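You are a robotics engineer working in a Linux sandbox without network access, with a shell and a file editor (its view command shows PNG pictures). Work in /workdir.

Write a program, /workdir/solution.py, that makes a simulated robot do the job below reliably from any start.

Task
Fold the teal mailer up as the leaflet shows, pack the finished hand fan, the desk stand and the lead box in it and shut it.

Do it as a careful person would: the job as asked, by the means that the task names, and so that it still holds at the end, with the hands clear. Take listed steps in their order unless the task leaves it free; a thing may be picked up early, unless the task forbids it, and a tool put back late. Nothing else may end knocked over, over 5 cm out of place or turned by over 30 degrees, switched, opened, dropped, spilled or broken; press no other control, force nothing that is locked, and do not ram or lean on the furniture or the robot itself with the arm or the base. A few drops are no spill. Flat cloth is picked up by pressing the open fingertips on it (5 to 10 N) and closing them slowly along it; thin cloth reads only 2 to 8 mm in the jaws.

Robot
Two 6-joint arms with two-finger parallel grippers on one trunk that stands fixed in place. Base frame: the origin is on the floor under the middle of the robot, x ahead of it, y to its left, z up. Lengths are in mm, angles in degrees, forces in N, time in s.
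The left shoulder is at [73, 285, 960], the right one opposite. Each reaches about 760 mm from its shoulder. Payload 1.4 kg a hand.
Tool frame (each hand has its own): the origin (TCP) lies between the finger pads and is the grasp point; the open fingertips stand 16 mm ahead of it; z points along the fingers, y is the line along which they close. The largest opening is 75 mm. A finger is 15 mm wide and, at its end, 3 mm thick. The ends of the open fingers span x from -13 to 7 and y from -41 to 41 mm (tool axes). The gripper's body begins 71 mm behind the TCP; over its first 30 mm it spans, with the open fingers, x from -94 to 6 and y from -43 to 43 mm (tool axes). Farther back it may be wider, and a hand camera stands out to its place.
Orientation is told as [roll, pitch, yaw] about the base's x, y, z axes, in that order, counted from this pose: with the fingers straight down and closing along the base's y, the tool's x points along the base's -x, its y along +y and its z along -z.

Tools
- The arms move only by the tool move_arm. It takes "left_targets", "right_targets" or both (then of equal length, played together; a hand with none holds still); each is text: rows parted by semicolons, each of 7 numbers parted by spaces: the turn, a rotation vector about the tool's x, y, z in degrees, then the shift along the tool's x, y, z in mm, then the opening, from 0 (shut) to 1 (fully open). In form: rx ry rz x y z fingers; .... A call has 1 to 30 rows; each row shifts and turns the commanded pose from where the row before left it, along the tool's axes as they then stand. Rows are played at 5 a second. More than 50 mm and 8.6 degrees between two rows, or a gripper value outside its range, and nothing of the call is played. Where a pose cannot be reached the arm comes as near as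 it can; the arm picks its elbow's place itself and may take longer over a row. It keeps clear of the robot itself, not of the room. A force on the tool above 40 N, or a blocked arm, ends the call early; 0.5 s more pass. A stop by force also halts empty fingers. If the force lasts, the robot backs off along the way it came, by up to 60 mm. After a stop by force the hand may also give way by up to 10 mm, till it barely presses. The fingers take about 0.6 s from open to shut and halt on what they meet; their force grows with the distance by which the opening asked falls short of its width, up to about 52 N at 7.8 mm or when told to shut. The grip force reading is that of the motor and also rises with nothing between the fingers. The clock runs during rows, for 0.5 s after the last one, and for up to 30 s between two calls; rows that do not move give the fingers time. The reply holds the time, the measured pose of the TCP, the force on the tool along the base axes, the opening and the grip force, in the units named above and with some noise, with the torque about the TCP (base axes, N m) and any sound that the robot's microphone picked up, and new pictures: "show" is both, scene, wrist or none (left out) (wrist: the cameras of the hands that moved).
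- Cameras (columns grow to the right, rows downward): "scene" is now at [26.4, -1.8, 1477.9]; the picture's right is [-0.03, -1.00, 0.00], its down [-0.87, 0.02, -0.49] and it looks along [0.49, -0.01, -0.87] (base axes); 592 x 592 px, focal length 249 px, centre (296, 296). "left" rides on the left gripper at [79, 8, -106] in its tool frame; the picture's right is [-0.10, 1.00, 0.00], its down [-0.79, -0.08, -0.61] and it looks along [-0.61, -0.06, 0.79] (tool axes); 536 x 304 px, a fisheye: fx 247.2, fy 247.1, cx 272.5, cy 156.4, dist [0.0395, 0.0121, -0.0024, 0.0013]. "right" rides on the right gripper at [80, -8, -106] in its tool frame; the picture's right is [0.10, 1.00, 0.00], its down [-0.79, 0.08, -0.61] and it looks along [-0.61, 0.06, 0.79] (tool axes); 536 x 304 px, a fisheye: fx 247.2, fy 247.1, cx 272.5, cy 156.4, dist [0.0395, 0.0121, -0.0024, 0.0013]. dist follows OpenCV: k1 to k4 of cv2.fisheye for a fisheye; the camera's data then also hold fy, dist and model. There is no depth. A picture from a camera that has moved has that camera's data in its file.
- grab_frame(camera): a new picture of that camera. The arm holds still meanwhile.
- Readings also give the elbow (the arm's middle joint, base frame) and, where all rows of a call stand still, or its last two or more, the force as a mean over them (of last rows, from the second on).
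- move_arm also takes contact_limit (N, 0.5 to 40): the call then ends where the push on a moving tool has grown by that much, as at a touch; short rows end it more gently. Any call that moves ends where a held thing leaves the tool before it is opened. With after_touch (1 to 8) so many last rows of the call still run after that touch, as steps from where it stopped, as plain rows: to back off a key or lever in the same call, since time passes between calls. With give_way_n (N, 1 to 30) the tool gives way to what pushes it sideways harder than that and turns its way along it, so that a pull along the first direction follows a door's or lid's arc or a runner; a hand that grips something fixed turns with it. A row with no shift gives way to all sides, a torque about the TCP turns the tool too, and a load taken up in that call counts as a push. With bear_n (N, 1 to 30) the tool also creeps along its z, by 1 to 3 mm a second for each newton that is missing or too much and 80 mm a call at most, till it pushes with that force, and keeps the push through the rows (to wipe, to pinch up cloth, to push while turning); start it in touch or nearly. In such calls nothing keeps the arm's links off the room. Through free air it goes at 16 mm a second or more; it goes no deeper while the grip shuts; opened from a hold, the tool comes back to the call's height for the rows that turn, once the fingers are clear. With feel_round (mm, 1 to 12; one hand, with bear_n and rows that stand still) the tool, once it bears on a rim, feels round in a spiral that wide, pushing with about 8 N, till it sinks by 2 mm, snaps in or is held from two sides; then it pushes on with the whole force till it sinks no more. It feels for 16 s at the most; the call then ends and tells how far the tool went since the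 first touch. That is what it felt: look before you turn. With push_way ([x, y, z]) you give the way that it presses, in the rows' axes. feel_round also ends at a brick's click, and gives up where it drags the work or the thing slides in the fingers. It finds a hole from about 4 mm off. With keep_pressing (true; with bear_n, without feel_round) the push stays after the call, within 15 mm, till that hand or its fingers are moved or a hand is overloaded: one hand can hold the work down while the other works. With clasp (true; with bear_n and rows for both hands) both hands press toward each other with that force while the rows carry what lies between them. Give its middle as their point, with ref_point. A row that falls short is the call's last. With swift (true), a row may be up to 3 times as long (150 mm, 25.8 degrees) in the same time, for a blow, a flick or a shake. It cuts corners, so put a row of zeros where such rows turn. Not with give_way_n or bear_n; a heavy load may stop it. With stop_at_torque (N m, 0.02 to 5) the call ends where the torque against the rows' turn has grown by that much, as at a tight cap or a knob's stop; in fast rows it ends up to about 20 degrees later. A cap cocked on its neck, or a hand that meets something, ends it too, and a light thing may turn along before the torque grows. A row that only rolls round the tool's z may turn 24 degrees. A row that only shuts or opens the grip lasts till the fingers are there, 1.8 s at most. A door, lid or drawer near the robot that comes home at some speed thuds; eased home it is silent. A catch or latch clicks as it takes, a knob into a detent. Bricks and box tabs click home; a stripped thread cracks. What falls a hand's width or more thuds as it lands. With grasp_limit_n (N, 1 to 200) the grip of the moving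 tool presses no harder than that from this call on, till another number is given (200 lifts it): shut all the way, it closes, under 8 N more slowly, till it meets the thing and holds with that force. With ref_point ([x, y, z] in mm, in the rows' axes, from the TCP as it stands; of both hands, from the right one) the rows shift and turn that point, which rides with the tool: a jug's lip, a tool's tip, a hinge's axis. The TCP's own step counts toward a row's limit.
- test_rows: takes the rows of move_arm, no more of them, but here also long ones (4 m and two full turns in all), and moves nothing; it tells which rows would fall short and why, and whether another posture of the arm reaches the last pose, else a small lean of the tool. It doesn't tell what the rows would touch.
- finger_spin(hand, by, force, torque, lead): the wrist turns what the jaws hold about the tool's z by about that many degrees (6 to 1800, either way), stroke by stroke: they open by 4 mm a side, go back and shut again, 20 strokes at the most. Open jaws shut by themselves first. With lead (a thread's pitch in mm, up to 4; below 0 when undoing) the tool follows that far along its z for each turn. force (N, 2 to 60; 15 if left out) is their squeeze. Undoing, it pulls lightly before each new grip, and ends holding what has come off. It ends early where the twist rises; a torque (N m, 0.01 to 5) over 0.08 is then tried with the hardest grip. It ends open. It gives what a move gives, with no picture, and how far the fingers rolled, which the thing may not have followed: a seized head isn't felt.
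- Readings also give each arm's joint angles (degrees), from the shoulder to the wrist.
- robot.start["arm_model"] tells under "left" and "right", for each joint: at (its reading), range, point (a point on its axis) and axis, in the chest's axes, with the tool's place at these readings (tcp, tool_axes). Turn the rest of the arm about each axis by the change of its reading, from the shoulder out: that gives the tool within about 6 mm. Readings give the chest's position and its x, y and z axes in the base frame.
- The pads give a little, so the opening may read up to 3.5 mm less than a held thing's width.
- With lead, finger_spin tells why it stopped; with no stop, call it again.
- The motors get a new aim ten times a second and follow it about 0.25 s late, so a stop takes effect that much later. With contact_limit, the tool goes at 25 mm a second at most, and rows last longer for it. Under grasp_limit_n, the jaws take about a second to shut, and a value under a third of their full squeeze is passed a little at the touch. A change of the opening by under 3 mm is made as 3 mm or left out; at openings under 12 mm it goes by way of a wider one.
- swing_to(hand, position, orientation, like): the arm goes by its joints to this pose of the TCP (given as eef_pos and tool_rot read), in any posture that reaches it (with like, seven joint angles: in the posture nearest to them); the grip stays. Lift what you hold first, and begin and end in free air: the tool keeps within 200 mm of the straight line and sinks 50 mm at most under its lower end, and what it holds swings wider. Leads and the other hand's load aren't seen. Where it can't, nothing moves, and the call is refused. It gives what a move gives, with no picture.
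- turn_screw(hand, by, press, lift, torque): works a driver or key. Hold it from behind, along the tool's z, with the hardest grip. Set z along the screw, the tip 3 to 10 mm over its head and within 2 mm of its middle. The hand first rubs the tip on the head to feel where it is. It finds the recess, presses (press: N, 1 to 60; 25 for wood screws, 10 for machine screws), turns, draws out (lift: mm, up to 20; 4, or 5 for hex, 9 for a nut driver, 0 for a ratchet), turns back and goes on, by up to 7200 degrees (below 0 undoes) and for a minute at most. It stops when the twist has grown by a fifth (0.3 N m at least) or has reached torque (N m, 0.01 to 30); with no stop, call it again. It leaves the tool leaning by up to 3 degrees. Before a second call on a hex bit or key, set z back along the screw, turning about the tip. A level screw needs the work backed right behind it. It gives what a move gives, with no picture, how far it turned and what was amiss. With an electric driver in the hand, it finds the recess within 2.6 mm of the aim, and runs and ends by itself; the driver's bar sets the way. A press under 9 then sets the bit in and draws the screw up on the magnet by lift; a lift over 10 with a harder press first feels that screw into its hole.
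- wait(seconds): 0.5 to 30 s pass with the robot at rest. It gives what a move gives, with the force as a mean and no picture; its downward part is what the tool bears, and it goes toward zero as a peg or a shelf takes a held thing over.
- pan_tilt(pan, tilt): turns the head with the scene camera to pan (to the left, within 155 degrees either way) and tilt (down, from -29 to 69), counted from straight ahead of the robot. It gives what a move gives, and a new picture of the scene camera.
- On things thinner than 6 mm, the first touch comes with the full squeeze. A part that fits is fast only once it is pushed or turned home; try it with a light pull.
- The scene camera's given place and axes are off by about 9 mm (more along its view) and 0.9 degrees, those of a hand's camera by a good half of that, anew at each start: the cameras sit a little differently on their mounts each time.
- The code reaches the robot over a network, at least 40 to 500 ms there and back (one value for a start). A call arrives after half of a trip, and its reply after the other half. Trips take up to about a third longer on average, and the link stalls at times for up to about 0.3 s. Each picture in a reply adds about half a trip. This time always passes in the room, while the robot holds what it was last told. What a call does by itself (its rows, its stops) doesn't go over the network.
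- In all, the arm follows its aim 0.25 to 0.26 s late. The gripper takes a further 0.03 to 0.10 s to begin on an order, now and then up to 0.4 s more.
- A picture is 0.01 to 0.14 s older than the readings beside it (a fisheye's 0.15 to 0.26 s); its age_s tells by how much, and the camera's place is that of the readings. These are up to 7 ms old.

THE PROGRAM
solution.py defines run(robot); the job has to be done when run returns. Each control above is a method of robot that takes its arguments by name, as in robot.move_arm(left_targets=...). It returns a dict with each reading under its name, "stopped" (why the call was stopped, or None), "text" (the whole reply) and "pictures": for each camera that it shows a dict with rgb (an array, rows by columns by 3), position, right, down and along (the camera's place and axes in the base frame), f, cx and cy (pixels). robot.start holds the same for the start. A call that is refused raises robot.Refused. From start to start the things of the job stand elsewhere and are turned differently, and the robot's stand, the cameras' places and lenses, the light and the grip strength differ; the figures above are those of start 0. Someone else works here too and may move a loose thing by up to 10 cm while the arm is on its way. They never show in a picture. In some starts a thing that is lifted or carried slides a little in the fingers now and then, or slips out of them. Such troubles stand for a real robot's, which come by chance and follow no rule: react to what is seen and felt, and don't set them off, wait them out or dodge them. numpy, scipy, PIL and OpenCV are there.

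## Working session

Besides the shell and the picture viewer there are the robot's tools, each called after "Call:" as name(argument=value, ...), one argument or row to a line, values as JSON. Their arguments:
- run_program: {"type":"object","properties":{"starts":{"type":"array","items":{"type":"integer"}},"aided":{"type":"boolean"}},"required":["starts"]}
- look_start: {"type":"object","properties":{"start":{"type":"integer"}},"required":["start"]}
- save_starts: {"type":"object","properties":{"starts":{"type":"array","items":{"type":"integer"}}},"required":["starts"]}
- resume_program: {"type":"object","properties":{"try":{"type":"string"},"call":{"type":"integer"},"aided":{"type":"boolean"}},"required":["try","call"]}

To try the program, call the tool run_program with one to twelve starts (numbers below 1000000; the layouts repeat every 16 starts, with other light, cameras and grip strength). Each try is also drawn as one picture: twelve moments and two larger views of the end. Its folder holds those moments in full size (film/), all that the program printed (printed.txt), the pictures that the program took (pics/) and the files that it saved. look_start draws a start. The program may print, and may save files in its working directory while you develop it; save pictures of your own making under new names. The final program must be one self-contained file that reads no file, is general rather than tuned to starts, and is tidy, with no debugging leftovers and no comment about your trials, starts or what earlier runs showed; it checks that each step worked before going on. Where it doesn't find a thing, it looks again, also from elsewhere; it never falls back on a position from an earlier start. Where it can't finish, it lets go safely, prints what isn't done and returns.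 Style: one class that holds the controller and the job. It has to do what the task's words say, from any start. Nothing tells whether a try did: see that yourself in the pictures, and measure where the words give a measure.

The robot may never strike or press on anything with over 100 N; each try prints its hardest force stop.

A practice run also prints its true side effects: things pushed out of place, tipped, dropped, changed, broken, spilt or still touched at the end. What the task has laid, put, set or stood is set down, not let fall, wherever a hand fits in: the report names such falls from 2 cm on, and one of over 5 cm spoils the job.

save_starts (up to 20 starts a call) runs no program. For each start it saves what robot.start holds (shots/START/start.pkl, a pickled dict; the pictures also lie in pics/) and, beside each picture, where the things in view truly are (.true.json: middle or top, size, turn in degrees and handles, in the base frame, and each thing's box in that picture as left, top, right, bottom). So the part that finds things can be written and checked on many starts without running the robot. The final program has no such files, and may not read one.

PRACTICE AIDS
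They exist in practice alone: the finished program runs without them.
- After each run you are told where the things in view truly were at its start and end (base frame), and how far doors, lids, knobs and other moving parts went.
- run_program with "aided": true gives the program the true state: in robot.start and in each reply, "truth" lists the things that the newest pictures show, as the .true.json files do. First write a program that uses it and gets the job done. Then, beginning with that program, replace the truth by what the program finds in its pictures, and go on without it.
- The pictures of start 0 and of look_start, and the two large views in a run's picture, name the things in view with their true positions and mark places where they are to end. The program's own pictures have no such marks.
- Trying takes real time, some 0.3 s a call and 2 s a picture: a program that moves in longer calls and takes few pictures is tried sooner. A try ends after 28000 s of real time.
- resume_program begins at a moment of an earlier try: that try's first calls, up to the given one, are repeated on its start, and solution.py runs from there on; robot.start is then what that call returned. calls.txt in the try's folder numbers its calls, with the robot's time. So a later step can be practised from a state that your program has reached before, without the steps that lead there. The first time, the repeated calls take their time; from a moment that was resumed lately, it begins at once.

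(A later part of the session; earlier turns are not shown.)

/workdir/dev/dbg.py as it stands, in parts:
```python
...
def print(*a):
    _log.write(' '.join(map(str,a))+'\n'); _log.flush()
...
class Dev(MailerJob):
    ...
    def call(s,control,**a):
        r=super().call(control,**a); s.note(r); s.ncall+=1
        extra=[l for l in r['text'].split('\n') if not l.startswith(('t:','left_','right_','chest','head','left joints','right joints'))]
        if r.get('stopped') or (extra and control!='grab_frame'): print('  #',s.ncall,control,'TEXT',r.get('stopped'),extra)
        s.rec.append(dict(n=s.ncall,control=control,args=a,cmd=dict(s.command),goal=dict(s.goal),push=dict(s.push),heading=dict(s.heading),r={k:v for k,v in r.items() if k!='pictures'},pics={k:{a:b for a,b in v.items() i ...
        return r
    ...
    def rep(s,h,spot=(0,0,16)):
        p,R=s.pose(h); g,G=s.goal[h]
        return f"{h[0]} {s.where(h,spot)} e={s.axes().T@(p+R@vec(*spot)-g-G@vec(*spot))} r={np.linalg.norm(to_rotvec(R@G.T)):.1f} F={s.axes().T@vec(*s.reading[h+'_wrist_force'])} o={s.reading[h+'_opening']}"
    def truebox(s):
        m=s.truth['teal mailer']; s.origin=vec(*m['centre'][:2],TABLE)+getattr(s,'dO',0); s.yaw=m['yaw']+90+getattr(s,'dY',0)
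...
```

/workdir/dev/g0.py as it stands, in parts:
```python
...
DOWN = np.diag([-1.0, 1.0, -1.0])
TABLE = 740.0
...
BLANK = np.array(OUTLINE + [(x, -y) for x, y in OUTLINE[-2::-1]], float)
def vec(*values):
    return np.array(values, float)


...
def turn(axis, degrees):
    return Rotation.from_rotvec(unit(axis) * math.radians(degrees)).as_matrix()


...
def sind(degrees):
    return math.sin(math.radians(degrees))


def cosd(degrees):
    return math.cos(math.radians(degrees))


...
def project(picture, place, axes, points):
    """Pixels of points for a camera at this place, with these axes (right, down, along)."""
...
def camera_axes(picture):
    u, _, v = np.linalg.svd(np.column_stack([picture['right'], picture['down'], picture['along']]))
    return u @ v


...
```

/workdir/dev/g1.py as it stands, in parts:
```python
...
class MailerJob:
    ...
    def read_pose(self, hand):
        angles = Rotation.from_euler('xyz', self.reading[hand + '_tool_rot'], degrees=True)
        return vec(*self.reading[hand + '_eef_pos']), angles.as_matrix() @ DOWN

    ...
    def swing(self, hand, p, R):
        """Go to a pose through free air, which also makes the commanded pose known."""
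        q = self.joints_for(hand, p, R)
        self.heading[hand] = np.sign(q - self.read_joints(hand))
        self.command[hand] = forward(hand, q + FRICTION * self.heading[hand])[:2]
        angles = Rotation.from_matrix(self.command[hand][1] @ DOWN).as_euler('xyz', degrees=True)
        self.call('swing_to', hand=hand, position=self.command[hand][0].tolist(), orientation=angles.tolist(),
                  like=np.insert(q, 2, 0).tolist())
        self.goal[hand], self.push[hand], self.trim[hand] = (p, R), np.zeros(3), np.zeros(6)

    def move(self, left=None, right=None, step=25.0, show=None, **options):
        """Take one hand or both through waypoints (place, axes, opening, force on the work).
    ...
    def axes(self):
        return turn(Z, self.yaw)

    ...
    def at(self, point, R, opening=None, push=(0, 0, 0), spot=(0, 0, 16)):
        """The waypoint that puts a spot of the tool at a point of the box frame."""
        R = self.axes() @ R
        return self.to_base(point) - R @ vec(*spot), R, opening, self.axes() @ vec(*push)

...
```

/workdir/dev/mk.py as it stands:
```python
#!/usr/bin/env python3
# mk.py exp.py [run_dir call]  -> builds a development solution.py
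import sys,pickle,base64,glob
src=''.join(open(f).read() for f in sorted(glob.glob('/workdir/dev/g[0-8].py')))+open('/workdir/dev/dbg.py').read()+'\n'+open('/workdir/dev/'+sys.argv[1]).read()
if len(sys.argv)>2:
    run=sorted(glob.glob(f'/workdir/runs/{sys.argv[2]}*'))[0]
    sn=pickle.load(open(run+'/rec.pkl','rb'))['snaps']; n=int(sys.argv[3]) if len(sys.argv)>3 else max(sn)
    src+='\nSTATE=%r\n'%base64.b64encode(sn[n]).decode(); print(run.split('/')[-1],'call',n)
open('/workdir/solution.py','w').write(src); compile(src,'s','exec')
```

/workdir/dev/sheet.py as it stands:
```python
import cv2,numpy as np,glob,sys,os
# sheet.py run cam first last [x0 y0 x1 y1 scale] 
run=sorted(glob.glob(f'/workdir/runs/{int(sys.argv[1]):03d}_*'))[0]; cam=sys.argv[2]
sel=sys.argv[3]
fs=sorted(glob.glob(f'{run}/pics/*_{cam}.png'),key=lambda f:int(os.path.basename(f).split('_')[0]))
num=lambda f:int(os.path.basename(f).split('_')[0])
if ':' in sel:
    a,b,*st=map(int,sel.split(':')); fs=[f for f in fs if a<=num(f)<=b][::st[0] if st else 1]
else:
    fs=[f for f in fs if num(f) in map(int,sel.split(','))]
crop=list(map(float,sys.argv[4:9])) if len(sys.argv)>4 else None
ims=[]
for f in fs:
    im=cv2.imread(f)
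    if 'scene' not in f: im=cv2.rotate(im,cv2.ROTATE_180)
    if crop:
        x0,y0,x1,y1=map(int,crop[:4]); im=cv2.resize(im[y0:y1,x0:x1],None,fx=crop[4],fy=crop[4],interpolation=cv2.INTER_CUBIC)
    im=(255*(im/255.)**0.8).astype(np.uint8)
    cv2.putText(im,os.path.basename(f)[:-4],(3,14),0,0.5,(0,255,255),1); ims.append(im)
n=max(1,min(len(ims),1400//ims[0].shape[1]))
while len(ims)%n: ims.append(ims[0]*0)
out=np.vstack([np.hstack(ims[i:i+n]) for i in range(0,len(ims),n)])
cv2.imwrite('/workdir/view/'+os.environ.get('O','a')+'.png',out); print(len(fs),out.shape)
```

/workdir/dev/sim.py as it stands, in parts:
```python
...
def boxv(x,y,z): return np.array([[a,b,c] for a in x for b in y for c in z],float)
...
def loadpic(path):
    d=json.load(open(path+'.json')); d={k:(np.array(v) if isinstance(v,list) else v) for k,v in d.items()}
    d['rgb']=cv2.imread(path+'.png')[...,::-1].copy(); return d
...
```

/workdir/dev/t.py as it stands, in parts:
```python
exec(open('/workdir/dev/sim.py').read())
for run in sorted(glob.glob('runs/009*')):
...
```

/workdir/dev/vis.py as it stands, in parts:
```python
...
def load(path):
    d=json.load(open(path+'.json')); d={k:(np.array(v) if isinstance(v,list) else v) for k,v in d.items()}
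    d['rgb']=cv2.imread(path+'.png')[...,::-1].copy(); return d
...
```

Call:
resume_program(
  try="009_start15",
  call=35,
  aided=true,
)

```text
start 15: the program ran to its end; ended at 231 s after 68 calls; force stops 1, the hardest at 40 N; side effects: fan box is still touched; fan box left inner is still touched; picture: runs/011_start15/film.png
truly, at the start (base frame, mm): teal mailer middle [362.0, -72.0, 741.0], turned -90.0 degrees; finished hand fan middle [521.0, 265.0, 762.0], turned -39.0 degrees; teal mailer inside top [366.0, -72.0, 743.0], turned -90.0 degrees; desk stand middle [258.0, -361.0, 753.0], turned -4.0 degrees; lead box middle [552.0, -306.0, 751.0], turned 95.0 degrees; teal mailer left front ear middle [267.0, 67.0, 741.0], turned to -0.0 degrees (shut 90.0, open 0.0); teal mailer left outer wall middle [362.0, 74.0, 741.0], turned to 0.0 degrees (shut 90.0, open 0.0); teal mailer front wall middle [266.0, -72.0, 741.0], turned to 0.0 degrees (shut 90.0, open 0.0); teal mailer left wall top middle [363.0, 110.0, 741.0], turned to 0.0 degrees (shut 90.0, open 0.0); teal mailer right outer wall middle [361.0, -218.0, 741.0], turned to 0.0 degrees (shut 90.0, open 0.0); teal mailer right wall top middle [361.0, -254.0, 741.0], turned to 0.0 degrees (shut 90.0, open 0.0); teal mailer right front ear middle [266.0, -211.0, 741.0], turned to -0.0 degrees (shut 90.0, open 0.0); teal mailer left inner wall middle [363.0, 145.0, 741.0], turned to 0.0 degrees (shut 90.0, open 0.0); teal mailer right inner wall middle [361.0, -289.0, 741.0], turned to 0.0 degrees (shut 90.0, open 0.0); teal mailer right back ear middle [457.0, -211.0, 741.0], turned to 0.0 degrees (shut 90.0, open 0.0); teal mailer left back ear middle [458.0,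 66.0, 741.0], turned to 0.0 degrees (shut 90.0, open 0.0)
truly, at the end (base frame, mm): teal mailer middle [361.0, -83.0, 788.0], turned -91.0 degrees; finished hand fan middle [521.0, 265.0, 762.0], turned -39.0 degrees; teal mailer inside top [364.0, -84.0, 790.0], turned -91.0 degrees; desk stand middle [234.0, -369.0, 753.0], turned -6.0 degrees; lead box middle [551.0, -389.0, 751.0], turned 86.0 degrees; teal mailer left inner wall middle [362.0, -4.0, 935.0], turned to -13.5 degrees (shut 90.0, open 0.0); teal mailer left wall top middle [362.0, -3.0, 900.0], turned to -6.9 degrees (shut 90.0, open 0.0); teal mailer right outer wall middle [358.0, -219.0, 742.0], turned to 24.5 degrees (shut 90.0, open 0.0); teal mailer left outer wall middle [362.0, 9.0, 866.0], turned to 85.9 degrees (shut 90.0, open 0.0); teal mailer right wall top middle [357.0, -255.0, 742.0], turned to 0.5 degrees (shut 90.0, open 0.0); teal mailer right back ear middle [452.0, -214.0, 744.0], turned to 22.7 degrees (shut 90.0, open 0.0); teal mailer right front ear middle [263.0, -210.0, 742.0], turned to 23.1 degrees (shut 90.0, open 0.0); teal mailer back wall middle [457.0, -86.0, 791.0], turned to 4.4 degrees (shut 90.0, open 0.0); teal mailer right inner wall middle [357.0, -290.0, 742.0], turned to 0.3 degrees (shut 90.0, open 0.0); teal mailer left back ear middle [458.0, 40.0, 849.0], turned to 0.6 degrees (shut 90.0, open 0.0); teal mailer front wall middle [264.0, -81.0, 789.0], turned to 0.3 degrees (shut 90.0, open 0.0)
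truly, parts that move: teal mailer left front ear turns from 90 (shut) to 0 (open) degrees: -0 at the start, -0 to -0 on the way, -0 at the end; teal mailer left outer wall turns from 90 (shut) to 0 (open) degrees: 0 at the start, -0.1 to 85.9 on the way, 85.9 at the end; teal mailer front wall turns from 90 (shut) to 0 (open) degrees: 0 at the start, 0 to 0.3 on the way, 0.3 at the end; teal mailer left wall top turns from 90 (shut) to 0 (open) degrees: 0 at the start, -6.9 to 38.2 on the way, -6.9 at the end; teal mailer right outer wall turns from 90 (shut) to 0 (open) degrees: 0 at the start, 0 to 24.5 on the way, 24.5 at the end; teal mailer right wall top turns from 90 (shut) to 0 (open) degrees: 0 at the start, 0 to 0.5 on the way, 0.5 at the end; teal mailer right front ear turns from 90 (shut) to 0 (open) degrees: -0 at the start, -0 to 23.1 on the way, 23.1 at the end; teal mailer left inner wall turns from 90 (shut) to 0 (open) degrees: 0 at the start, -13.5 to 90.6 on the way, -13.5 at the end
```

```bash
cd /workdir; cat runs/011_start15/log.txt | cut -c1-200
```

```text
[42] l [  5.2 235.7   4.4] e=[5.2 5.7 0.4] r=1.0 F=[1.6 7.1 3.2] o=75.1 | box 362 -72 741 0 0 liw=6 lwt=4
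[43] l [  5.5 176.6  16.2] e=[ 5.5 13.5 -4.1] r=3.4 F=[-0.5  9.5  3.9] o=1.9 | box 363 -83 741 -1 0 liw=20 low=4 lwt=19
at 60 t None 77.7 ow 19.6 l [  5.  171.2  34.7] e=[ 5.  28.5 -7.6] r=4.1 F=[ 0.  19.4  4. ] o=2.2 cmd-read [ -0.7 -41.6  22.6]
   released t None 79.6 ow -0.1 l [  5.5 176.8  10.9] e=[ 5.5 13.8  2.1] r=1.9 F=[-6.2 10.9  9.3] o=2.2 cmd-read [  2.  -15.1  -7.2]
at 60 t None 81.5 ow 15.6 l [  5.1 172.   31.3] e=[  5.1  29.3 -11. ] r=4.8 F=[-0.5 18.5  3.2] o=2.2 cmd-read [ -1.3 -39.4  22.7]
 held 10 t None 92.5 ow 15.9 l [  5.  171.3  31.6] e=[  5.   28.7 -10.7] r=5.0 F=[-0.9 18.   3.5] o=2.2 cmd-read [ -1.3 -38.7  22.4]
   released t None 94.2 ow -0.1 l [  6.  176.4  10.9] e=[ 6.  13.4  2.2] r=1.7 F=[-5.9 10.   8.6] o=2.2 cmd-read [  1.5 -14.7  -7.2]
  # 54 move_arm TEXT stopped in row 7 (right hand): the force on the tool passed its limit at 40 N (the readings are from after the stop); the commanded pose is now the measured one ['stops so far: 1,
at 90 t None 97.0 ow 15.8 l [  8.  158.2  36.2] e=[0. 0. 0.] r=0.0 F=[-0.2 -1.2  0.6] o=1.9 cmd-read [0. 0. 0.]
  # 56 move_arm TEXT None ['stops so far: 1, the hardest at 40 N']
   released t None 99.2 ow 3.1 l [  2.2 163.5  15.5] e=[2.2 1.3 2.5] r=1.7 F=[-1.4 -0.3  2. ] o=1.9 cmd-read [-0.5 -1.1 -7. ]
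  # 58 move_arm TEXT None ['stops so far: 1, the hardest at 40 N']
at 90 t None 101.8 ow 33.1 l [  2.  121.6  49.2] e=[ 2.   3.3 -2.3] r=1.8 F=[ 0.7  2.9 -2.7] o=1.9 cmd-read [  7.4 -20.   19.5]
  # 60 wait TEXT None ['stops so far: 1, the hardest at 40 N']
 held 3 t None 105.9 ow 33.6 l [  1.8 119.7  49.9] e=[ 1.8  1.4 -1.6] r=1.7 F=[-0.4  3.7 -2. ] o=1.9 cmd-read [  7.6 -18.1  18.8]
  # 62 move_arm TEXT None ['stops so far: 1, the hardest at 40 N']
   released t None 108.2 ow 4.8 l [ -2.2 162.2  17.3] e=[-2.2  0.   4.2] r=2.2 F=[-2.  -1.3  2.8] o=1.9 cmd-read [ 3.7  0.2 -8.7]
  # 64 move_arm TEXT None ['stops so far: 1, the hardest at 40 N']
at 90 t None 110.7 ow 35.4 l [ -1.3 120.   51.3] e=[-1.3  1.7 -0.2] r=2.0 F=[ 0.8  4.  -1.6] o=1.9 cmd-read [ 10.6 -18.4  17.4]
  # 66 wait TEXT None ['stops so far: 1, the hardest at 40 N']
 held 10 t None 121.8 ow 36.3 l [ -0.9 117.3  52.7] e=[-0.9 -1.   1.2] r=2.0 F=[-0.5  3.1 -2. ] o=1.9 cmd-read [ 10.1 -15.7  16.1]
  # 68 move_arm TEXT None ['stops so far: 1, the hardest at 40 N']
   released t None 124.1 ow 6.5 l [ -0.2 161.1  19.1] e=[-0.2 -1.1  6.1] r=2.7 F=[-0.9 -0.3  1.9] o=1.9 cmd-read [  1.6   1.2 -10.4]
  # 70 move_arm TEXT None ['stops so far: 1, the hardest at 40 N']
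at 90 t None 126.7 ow 35.2 l [ -0.4 121.   51.1] e=[-0.4  2.7 -0.4] r=2.3 F=[-0.8  4.1 -1.3] o=1.9 cmd-read [  9.7 -19.4  17.7]
  # 72 wait TEXT None ['stops so far: 1, the hardest at 40 N']
 held 30 t None 157.8 ow 37.4 l [  0.1 116.9  53.3] e=[ 0.1 -1.4  1.8] r=2.4 F=[-0.5  2.9 -2.3] o=1.9 cmd-read [  9.1 -15.3  15.6]
  # 74 move_arm TEXT None ['stops so far: 1, the hardest at 40 N']
   released t None 160.1 ow 6.3 l [ -1.7 160.7  18.7] e=[-1.7 -1.5  5.7] r=2.8 F=[-0.8 -0.6  3.3] o=1.9 cmd-read [  3.    1.7 -10. ]
  # 76 move_arm TEXT None ['stops so far: 1, the hardest at 40 N']
at 130 t None 163.0 ow 21.7 l [-1.  86.4 42.8] e=[-1.   1.4 -0.2] r=2.8 F=[-2.8  5.2  3.1] o=1.9 cmd-read [ -5.6 -12.9  -8.6]
  # 78 move_arm TEXT None ['stops so far: 1, the hardest at 40 N']
   released t None 165.5 ow 11.7 l [ -0.3 159.8  24.9] e=[-0.3  1.1  1.9] r=1.3 F=[-0.2 -0.6  1.5] o=1.9 cmd-read [-3.   0.1 -8.2]
  # 80 move_arm TEXT None ['stops so far: 1, the hardest at 40 N']
at 130 t None 168.3 ow 24.7 l [-5.4 73.  45.3] e=[ -5.4 -12.    2.2] r=4.9 F=[-2.3  0.   0. ] o=1.9 cmd-read [ -1.8   0.2 -10.4]
  # 82 wait TEXT None ['stops so far: 1, the hardest at 40 N']
 held 10 t None 179.4 ow 24.0 l [-6.1 74.6 43. ] e=[ -6.1 -10.4  -0.1] r=3.6 F=[-2.   1.6  0.8] o=1.9 cmd-read [-1.  -1.2 -8.4]
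  # 84 move_arm TEXT None ['stops so far: 1, the hardest at 40 N']
   released t None 182.0 ow 11.4 l [ -0.1 159.2  24.9] e=[-0.1  0.5  1.9] r=1.5 F=[-1.5 -0.8  2.8] o=1.9 cmd-read [-3.3  0.6 -8.2]
  # 86 move_arm TEXT None ['stops so far: 1, the hardest at 40 N']
at 168 t None 185.3 ow -0.1 l [-0.6 81.6 18.4] e=[-0.6 16.1  1.6] r=2.4 F=[-2.8  7.4 12.5] o=1.9 cmd-read [ -9.9  -9.3 -29.3]
  # 88 move_arm TEXT None ['stops so far: 1, the hardest at 40 N']
   released t None 188.4 ow 12.3 l [ -4.3 158.7  27.8] e=[-4.3  5.1 -3.7] r=1.1 F=[-1.1 -0.3  1.2] o=1.9 cmd-read [-7.7 -1.9 -3. ]
  # 90 move_arm TEXT None ['stops so far: 1, the hardest at 40 N']
at 168 t None 191.7 ow -0.1 l [-1.9 83.7 18.2] e=[-1.9 18.3  1.4] r=2.4 F=[-3.1  7.3 12.4] o=1.9 cmd-read [ -8.6 -11.2 -29.3]
  # 92 wait TEXT None ['stops so far: 1, the hardest at 40 N']
 held 10 t None 202.8 ow -0.1 l [-2.1 83.8 17.8] e=[-2.1 18.4  1. ] r=2.7 F=[-1.4  5.7 11. ] o=1.9 cmd-read [ -8.4 -11.2 -29. ]
  # 94 move_arm TEXT None ['stops so far: 1, the hardest at 40 N']
   released t None 206.0 ow 11.6 l [ -5.  159.9  27.5] e=[-5.   6.4 -4. ] r=1.5 F=[-0.2  0.1  0.7] o=1.9 cmd-read [-7.  -3.1 -2.8]
  # 96 move_arm TEXT None ['stops so far: 1, the hardest at 40 N']
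over t None 211.2 ow 81.4 l [-4.5 57.8 88.6] e=[-4.5 17.8  8.6] r=2.2 F=[ 1.8 -1.   8.1] o=1.9 cmd-read [  7.7 -14.4 -15.7]
  # 98 move_arm TEXT None ['stops so far: 1, the hardest at 40 N']
back t None 215.5 ow -0.1 l [ -1.6 209.6  14.2] e=[-1.6  9.6  6.2] r=1.0 F=[-1.5  0.6 15.5] o=1.9 cmd-read [ -5.6  -0.  -31.1]
  # 100 wait TEXT None ['stops so far: 1, the hardest at 40 N']
held t None 226.7 ow -0.1 l [ -1.6 209.6  14. ] e=[-1.6  9.6  6. ] r=0.8 F=[-1.8  1.4 18.2] o=1.9 cmd-read [ -5.6  -0.  -30.9]
  # 102 move_arm TEXT None ['stops so far: 1, the hardest at 40 N']
released t None 230.3 ow 85.9 l [  5.4  65.9 179.4] e=[  5.4   5.9 -10.6] r=1.2 F=[-6.2  6.3 -3. ] o=1.9 cmd-read [ 19.1 -27.3   1.3]
== MARK end call 103 t 230.3
```

```bash
cd /workdir && ls runs/011_start15/pics | grep png | head -12; python3 dev/sheet.py 11 scene 0:80 130 130 430 380 1.15; O=b python3 dev/sheet.py 11 left 0:80
```

```text
055_left.png
056_left.png
059_scene.png
061_scene.png
063_scene.png
066_scene.png
068_scene.png
070_scene.png
072_scene.png
074_scene.png
076_scene.png
078_scene.png
11 (864, 1380, 3)
2 (304, 1072, 3)
```

View /workdir/view/a.png

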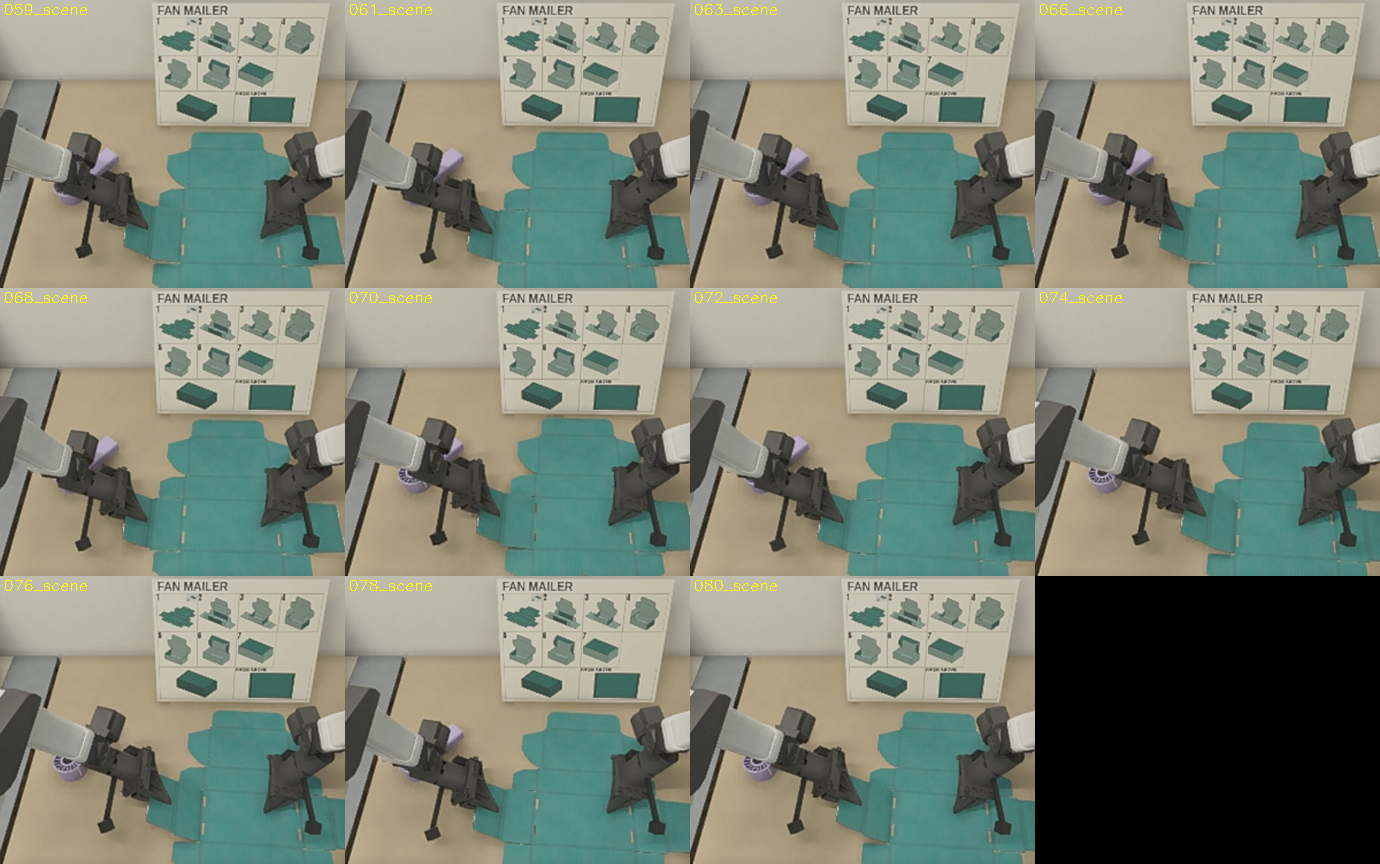

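View /workdir/view/b.png

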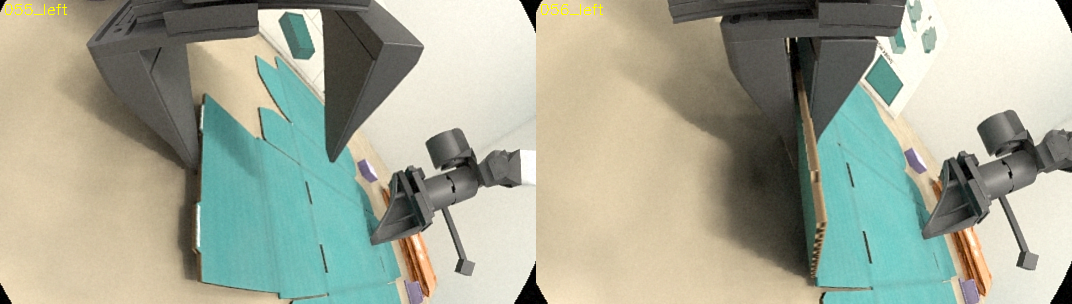

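```bash
cd /workdir && python3 - <<'EOF'
s=open('dev/dbg.py').read()
s=s.replace("""        s.rec.append(dict(""","""        if r.get('stopped') and 'force' in r['stopped'] and not getattr(s,'tough',0): raise RuntimeError('force stop')
        s.rec.append(dict(""")
s=s.replace("'left joints','right joints'))]","'left joints','right joints','stops so far'))]")
open('dev/dbg.py','w').write(s)
EOF
cat > dev/e9.py <<'EOF'
def exp(s):
    s.truebox()
    hold=vec(0,-70,3); Rh=turn(X,25)@DOWN
    R=lambda a: turn(X,-a)@DOWN
    s.move(left=[s.at((0,290,100),R(45),0),s.at((0,260,12),R(60),0),s.at((0,175,12),R(60),0)])
    def P(a,r=50): return vec(0,113.3+r*cosd(a)+5*sind(a),1.5+r*sind(a)-5*cosd(a))
    def W(a,F): return s.at(P(a),R(np.interp(a,(30,90,170),(60,50,10))),0,F*vec(0,-sind(a),cosd(a)))
    def look(tag):
        s.call('grab_frame',camera='scene'); t=s.truth['left outer wall']; print(tag,s.reading['t'],'ow',t['now'],s.rep('left'),'cmd-read',s.axes().T@(s.command['left'][0]-s.read_pose('left')[0]))
    prev=30
    for a,T,F in ((90,0,5),(90,4,5),(90,25,5),(125,0,7),(125,8,7),(168,0,9),(168,8,9)):
        s.move(left=[W(b,F*(b-prev+10)/(a-prev+10)) for b in np.linspace(prev,a,4)],step=15); look(f'at {a}')
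        if T: s.call('wait',seconds=T); look(f' held {T}')
        prev=max(30,0.35*a)
        s.move(left=[W(b,0) for b in np.linspace(a,prev-8,4)[1:]],step=20); look('   released')
        prev=max(prev,s.truth['left outer wall']['now']-10)
    s.move(left=[s.at((0,220,100),R(20),0),s.at((0,150,190),R(0),0),s.at((0,30,170),R(0),0),s.at((0,40,80),R(0),0)],step=30); look('over')
    s.move(left=[s.at((0,120,90),R(0),0,(0,2,0)),s.at((0,190,60),R(0),0,(0,2,-3)),s.at((0,200,8),R(0),0,(0,0,-8))],step=15); look('back')
    s.call('wait',seconds=10); look('held')
    s.move(left=[s.at((0,190,60),R(0),0),s.at((0,100,120),R(0),0),s.at((0,60,190),R(0),0)],step=25); look('released')
EOF
python3 dev/mk.py e9.py 010_start15 47
```

```text
010_start15 call 47
```

Call:
resume_program(
  try="010_start15",
  call=47,
  aided=true,
)

```text
start 15: the program ran to its end; ended at 201 s after 45 calls; force stops 0; side effects: fan box is still touched; picture: runs/012_start15/film.png
truly, at the start (base frame, mm): teal mailer middle [362.0, -72.0, 741.0], turned -90.0 degrees; finished hand fan middle [521.0, 265.0, 762.0], turned -39.0 degrees; teal mailer inside top [366.0, -72.0, 743.0], turned -90.0 degrees; desk stand middle [258.0, -361.0, 753.0], turned -4.0 degrees; lead box middle [552.0, -306.0, 751.0], turned 95.0 degrees; teal mailer left front ear middle [267.0, 67.0, 741.0], turned to -0.0 degrees (shut 90.0, open 0.0); teal mailer left outer wall middle [362.0, 74.0, 741.0], turned to 0.0 degrees (shut 90.0, open 0.0); teal mailer front wall middle [266.0, -72.0, 741.0], turned to 0.0 degrees (shut 90.0, open 0.0); teal mailer left wall top middle [363.0, 110.0, 741.0], turned to 0.0 degrees (shut 90.0, open 0.0); teal mailer right outer wall middle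 [361.0, -218.0, 741.0], turned to 0.0 degrees (shut 90.0, open 0.0); teal mailer right wall top middle [361.0, -254.0, 741.0], turned to 0.0 degrees (shut 90.0, open 0.0); teal mailer right front ear middle [266.0, -211.0, 741.0], turned to -0.0 degrees (shut 90.0, open 0.0); teal mailer left inner wall middle [363.0, 145.0, 741.0], turned to 0.0 degrees (shut 90.0, open 0.0); teal mailer right inner wall middle [361.0, -289.0, 741.0], turned to 0.0 degrees (shut 90.0, open 0.0); teal mailer right back ear middle [457.0, -211.0, 741.0], turned to 0.0 degrees (shut 90.0, open 0.0); teal mailer left back ear middle [458.0, 66.0, 741.0], turned to 0.0 degrees (shut 90.0, open 0.0)
truly, at the end (base frame, mm): teal mailer middle [362.0, -72.0, 741.0], turned -90.0 degrees; finished hand fan middle [540.0, 152.0, 762.0], turned -36.0 degrees; teal mailer inside top [366.0, -72.0, 743.0], turned -90.0 degrees; desk stand middle [258.0, -361.0, 753.0], turned -4.0 degrees; lead box middle [552.0, -306.0, 751.0], turned 95.0 degrees; teal mailer right outer wall middle [361.0, -218.0, 742.0], turned to 0.0 degrees (shut 90.0, open 0.0); teal mailer right wall top middle [361.0, -254.0, 742.0], turned to -0.0 degrees (shut 90.0, open 0.0); teal mailer right back ear middle [456.0, -211.0, 742.0], turned to 0.0 degrees (shut 90.0, open 0.0); teal mailer right front ear middle [266.0, -210.0, 742.0], turned to 0.0 degrees (shut 90.0, open 0.0); teal mailer back wall middle [458.0, -73.0, 741.0], turned to 0.0 degrees (shut 90.0, open 0.0); teal mailer front wall middle [266.0, -72.0, 741.0], turned to 0.0 degrees (shut 90.0, open 0.0); teal mailer right inner wall middle [361.0, -289.0, 742.0], turned to -0.0 degrees (shut 90.0, open 0.0); teal mailer right lid wing middle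 [554.0, -199.0, 742.0], turned to 0.0 degrees (shut 90.0, open 0.0); teal mailer lid middle [553.0, -73.0, 742.0], turned to -0.0 degrees (shut 90.0, open 0.0); teal mailer left outer wall middle [362.0, 73.0, 750.0], turned to 15.5 degrees (shut 90.0, open 0.0); teal mailer left back ear middle [458.0, 66.0, 742.0], turned to 0.0 degrees (shut 90.0, open 0.0)
truly, parts that move: teal mailer left front ear turns from 90 (shut) to 0 (open) degrees: -0 at the start, -0 to -0 on the way, 0 at the end; teal mailer left outer wall turns from 90 (shut) to 0 (open) degrees: 0 at the start, 0 to 142.4 on the way, 15.5 at the end; teal mailer front wall turns from 90 (shut) to 0 (open) degrees: 0 at the start, 0 to 0 on the way, 0 at the end; teal mailer left wall top turns from 90 (shut) to 0 (open) degrees: 0 at the start, -0.6 to 8.3 on the way, 3.3 at the end; teal mailer right outer wall turns from 90 (shut) to 0 (open) degrees: 0 at the start, 0 to 0 on the way, 0 at the end; teal mailer right wall top turns from 90 (shut) to 0 (open) degrees: 0 at the start, 0 to 0 on the way, -0 at the end; teal mailer right front ear turns from 90 (shut) to 0 (open) degrees: -0 at the start, -0 to -0 on the way, 0 at the end; teal mailer left inner wall turns from 90 (shut) to 0 (open) degrees: 0 at the start, 0 to 7.9 on the way, 0.6 at the end
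```

```bash
cd /workdir; cat runs/012_start15/log.txt | cut -c1-200
```

```text
at 90 92.5 ow 96.5 l [ -2.9 108.   58.5] e=[ -2.9 -10.3   7. ] r=3.1 F=[ 0.5  1.2 -1.7] o=0.0 cmd-read [ 5.9 -5.7  9.3]
   released 94.8 ow 51.1 l [  1.7 160.1  16.5] e=[ 1.7 -1.1 -0.4] r=0.6 F=[-2.9 -0.4  2.4] o=0.0 cmd-read [ 5.6  0.2 -3.8]
at 90 97.1 ow 96.1 l [ -2.5 108.1  58.4] e=[ -2.5 -10.2   6.9] r=3.5 F=[ 0.5  0.8 -1.7] o=0.0 cmd-read [ 5.4 -5.9  9.5]
 held 4 102.1 ow 96.1 l [ -1.4 108.4  57.7] e=[-1.4 -9.9  6.2] r=2.7 F=[ 1.   1.  -1.8] o=0.0 cmd-read [ 4.5 -6.2 10.1]
   released 104.5 ow 51.2 l [  3.2 160.4  13.5] e=[ 3.2 -0.8 -3.3] r=0.5 F=[-2.2 -0.8  1.4] o=0.0 cmd-read [ 4.2 -0.1 -0.8]
at 90 106.6 ow 96.5 l [ -1.4 107.8  58. ] e=[ -1.4 -10.5   6.5] r=4.1 F=[-0.8  0.7 -0.8] o=0.0 cmd-read [ 4.3 -5.7 10. ]
 held 25 132.7 ow 97.6 l [  1.  107.   58.6] e=[  1.  -11.3   7.1] r=2.8 F=[-0.2  1.  -1.4] o=0.0 cmd-read [ 2.1 -4.8  9.3]
   released 135.0 ow 51.3 l [  2.6 161.2  14.6] e=[ 2.6  0.1 -2.3] r=0.7 F=[-2.4 -0.5  0.5] o=0.0 cmd-read [ 4.8 -0.9 -1.9]
at 125 137.9 ow 133.2 l [-2.9 73.5 47.9] e=[ -2.9 -15.2   2.6] r=3.8 F=[-2.3  1.4  1.7] o=0.0 cmd-read [-2.  -0.4 -9.4]
   released 140.4 ow 67.2 l [  0.8 157.3  22.1] e=[ 0.8  0.5 -4.6] r=1.2 F=[-0.5  0.1  0.3] o=0.0 cmd-read [ 2.8 -0.9 -0.9]
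at 125 143.1 ow 134.0 l [-3.  73.3 47.6] e=[ -3.  -15.4   2.3] r=4.4 F=[-2.4  0.3  1.6] o=0.0 cmd-read [-2.  -0.2 -8.9]
 held 8 152.2 ow 134.3 l [-2.6 73.7 46.7] e=[ -2.6 -15.    1.4] r=2.8 F=[-1.5  1.6  1.1] o=0.0 cmd-read [-2.2 -0.5 -8.3]
   released 154.7 ow 78.7 l [  4.4 157.   25.2] e=[ 4.4  0.2 -1.4] r=1.3 F=[-0.9 -0.2  0.5] o=0.0 cmd-read [-0.8 -0.6 -4. ]
at 168 158.0 ow 142.3 l [ 0.2 69.5 39.5] e=[ 0.2  4.  22.7] r=2.2 F=[-2.4  7.8 20.3] o=0.0 cmd-read [ -9.9  -0.5 -51.7]
   released 161.2 ow 81.9 l [  2.3 149.2  35.6] e=[ 2.3  0.5 -1.5] r=0.7 F=[-0.5 -0.4  1. ] o=0.0 cmd-read [-4.5 -0.1 -6. ]
at 168 164.4 ow 142.3 l [-0.8 69.1 39.7] e=[-0.8  3.7 23. ] r=2.4 F=[-1.8  8.9 20.2] o=0.0 cmd-read [ -9.   -0.2 -51.9]
 held 8 173.5 ow 142.3 l [-0.7 69.5 39.7] e=[-0.7  4.  22.9] r=1.5 F=[-2.8  6.9 19.8] o=0.0 cmd-read [ -8.9  -0.3 -52.1]
   released 176.5 ow 84.6 l [  1.8 149.4  32.6] e=[ 1.8  0.6 -4.5] r=1.0 F=[-0.1 -0.6  0.8] o=0.0 cmd-read [-3.9 -0.2 -3.1]
over 181.9 ow 84.6 l [-0.2 38.1 88.7] e=[-0.2 -1.9  8.7] r=0.7 F=[-0.4 -0.2  1.4] o=0.0 cmd-read [  4.5   1.4 -16.8]
back 186.3 ow 0.0 l [ -2.2 203.6   5.3] e=[-2.2  3.6 -2.7] r=1.7 F=[-0.1 -0.2 10.7] o=0.0 cmd-read [ -2.9   3.6 -23.9]
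held 197.4 ow 0.0 l [ -2.1 203.6   5.2] e=[-2.1  3.6 -2.8] r=1.4 F=[ 0.7  0.3 12.2] o=0.0 cmd-read [ -3.    3.5 -23.7]
released 200.9 ow 15.5 l [ 29.5  39.6 190.3] e=[ 29.5 -20.4   0.3] r=8.0 F=[-3.   1.6  0. ] o=0.0 cmd-read [-3.9 -4.7 -8.8]
== MARK end call 92 t 200.9
```

```bash
cd /workdir
cat > /tmp/lay.py <<'EOF'
exec(open('/workdir/dev/sim.py').read())
im=np.full((1000,1300,3),255,np.uint8); S=1.1
px=lambda P:np.round(np.c_[650-np.asarray(P)[:,1]*S,620-np.asarray(P)[:,0]*S]).astype(np.int32)
cv2.fillPoly(im,[px(BLANK)],(200,200,120))
L={}
for n in range(16):
    T={}
    for f in glob.glob(f'/workdir/shots/{n}/pics/*.true.json'):
        d=json.load(open(f))
        for t in (d if isinstance(d,list) else d['things']): T.setdefault(t['name'],t)
    m=T['teal mailer']; o=vec(*m['centre'][:2]); yaw=m['yaw']+90; A=turn(Z,yaw)[:2,:2]
    L[n]=dict(o=o,yaw=yaw,items={})
    out=f'{n:2d} box {o} {yaw:4.0f}'
    for name,col in (('finished hand fan',(200,0,150)),('desk stand',(0,0,255)),('lead box',(0,150,0))):
        t=T[name]; c=boxv((-.5,.5),(-.5,.5),(0,))[[0,1,3,2],:2]*t['size'][:2]@turn(Z,t['yaw'])[:2,:2].T+t['centre'][:2]
        L[n]['items'][name]=(t['centre'],t['size'],t['yaw'])
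        b=(c-o)@A; cv2.polylines(im,[px(b)],True,col,1); cv2.putText(im,str(n),tuple(px([b.mean(0)])[0]),0,0.45,col,1)
        e=np.vstack([np.linspace(b[i],b[i-1],20) for i in range(4)])
        out+=f' | {b.mean(0).round()} gap {-max(cv2.pointPolygonTest(BLANK.astype(np.float32),tuple(map(float,p)),True) for p in e):4.0f}'
    print(out,[ (k,v['centre'][:2]) for k,v in T.items() if 'leaflet' in k or 'card' in k])
pickle.dump(L,open('/workdir/dev/layouts.pkl','wb'))
cv2.imwrite('/workdir/view/a.png',im[80:850,60:1240])
EOF
python3 /tmp/lay.py
```

```text
 0 box [ 402. -107.]    2 | [250. 322.] gap   75 | [  65. -302.] gap   15 | [ 163. -296.] gap   73 []
 1 box [417.  -3.]   25 | [258. 340.] gap  124 | [-146. -213.] gap   18 | [ 163. -203.] gap   22 []
 2 box [329.  -9.]   21 | [135. 316.] gap   51 | [ 145. -376.] gap  129 | [ -63. -342.] gap   52 []
 3 box [350.  96.]  -28 | [-74. 301.] gap   20 | [ 181. -302.] gap   95 | [ 368. -110.] gap   21 []
 4 box [324.  43.]   -4 | [203. 279.] gap   49 | [ 119. -317.] gap   58 | [ 338. -151.] gap   24 []
 5 box [382.  16.]    6 | [118. 342.] gap   35 | [ 246. -262.] gap   68 | [ 154. -245.] gap   51 []
 6 box [269. -25.]    0 | [255. 264.] gap   23 | [ -35. -306.] gap   36 | [  65. -317.] gap   38 []
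 7 box [418.  53.]  -19 | [ 84. 267.] gap   -9 | [ 227. -202.] gap   22 | [  55. -328.] gap   45 []
 8 box [316.  75.]  -14 | [199. 286.] gap   50 | [ 308. -241.] gap   92 | [ 126. -244.] gap   26 []
 9 box [369.  54.]   23 | [274. 202.] gap   -8 | [-197. -253.] gap   86 | [ 121. -293.] gap   37 []
10 box [395. 107.]  -10 | [ -2. 362.] gap   34 | [  76. -299.] gap   17 | [ 268. -194.] gap   34 []
11 box [356. -35.]   20 | [424. 290.] gap  136 | [-175. -218.] gap   60 | [ 133. -230.] gap   33 []
12 box [390. -35.]   30 | [445. 127.] gap   50 | [-219. -237.] gap   91 | [   2. -350.] gap   71 []
13 box [353. 143.]   11 | [238. 305.] gap   93 | [ -20. -330.] gap   51 | [  87. -326.] gap   61 []
14 box [298. -44.]   28 | [315. 207.] gap   36 | [ -37. -317.] gap   29 | [  89. -322.] gap   51 []
15 box [362. -72.]    0 | [159. 337.] gap   96 | [-104. -289.] gap   25 | [ 190. -234.] gap   37 []
```

View /workdir/view/a.png

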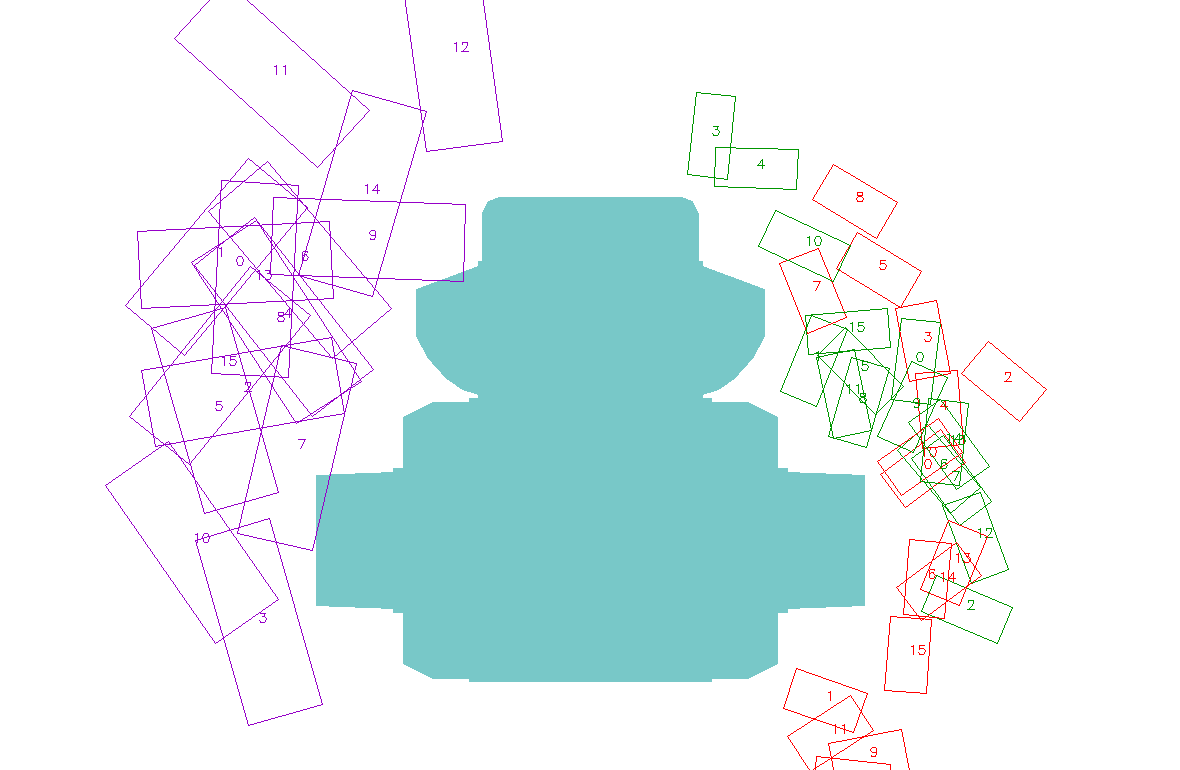

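```bash
cd /workdir && cat > /tmp/lay2.py <<'EOF'
exec(open('/workdir/dev/sim.py').read())
ims=[]
c=3.0
xs,ys=np.arange(900,50,-c),np.arange(700,-700,-c)
G=np.stack(np.broadcast_arrays(xs[:,None],ys[None],TABLE),-1)
for n in range(16):
    p=loadpic(f'/workdir/shots/{n}/pics/000_scene')
    uv=project(p,p['position'],camera_axes(p),G).astype(np.float32)-0.5
    im=cv2.remap(p['rgb'][...,::-1].copy(),uv[...,0],uv[...,1],cv2.INTER_LINEAR)
    for x in range(100,900,100):
        for y in range(-600,700,100): cv2.circle(im,(int((700-y)/c),int((900-x)/c)),2 if (x,y)==(400,0) else 1,(0,0,255),-1)
    cv2.putText(im,str(n),(5,20),0,0.7,(0,0,0),2); ims.append(im)
    d=json.load(open(f'/workdir/shots/{n}/pics/000_scene.true.json')); d=d if isinstance(d,list) else d['things']
    print(n,[(t['name'][:14],t['centre'][:2],t['yaw']) for t in d if 'centre' in t and 'yaw' in t and not any(k in t['name'] for k in('mailer','hand fan','stand','lead box'))][:4])
ims+= [ims[0]*0]*2
cv2.imwrite('/workdir/view/a.png',np.vstack([np.hstack(ims[i:i+3]) for i in range(0,9,3)]))
cv2.imwrite('/workdir/view/b.png',np.vstack([np.hstack(ims[i:i+3]) for i in range(9,18,3)]))
EOF
python3 /tmp/lay2.py
```

```text
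0 [('folded orange ', [510.0, -624.0], -89.0), ('folded orange ', [516.0, -632.0], -91.0)]
1 []
2 []
3 []
4 []
5 [('folded orange ', [460.0, -524.0], -89.0), ('folded orange ', [466.0, -532.0], -91.0)]
6 []
7 []
8 []
9 []
10 []
11 []
12 []
13 []
14 [('folded orange ', [360.0, -574.0], -89.0), ('folded orange ', [366.0, -582.0], -91.0)]
15 []
```

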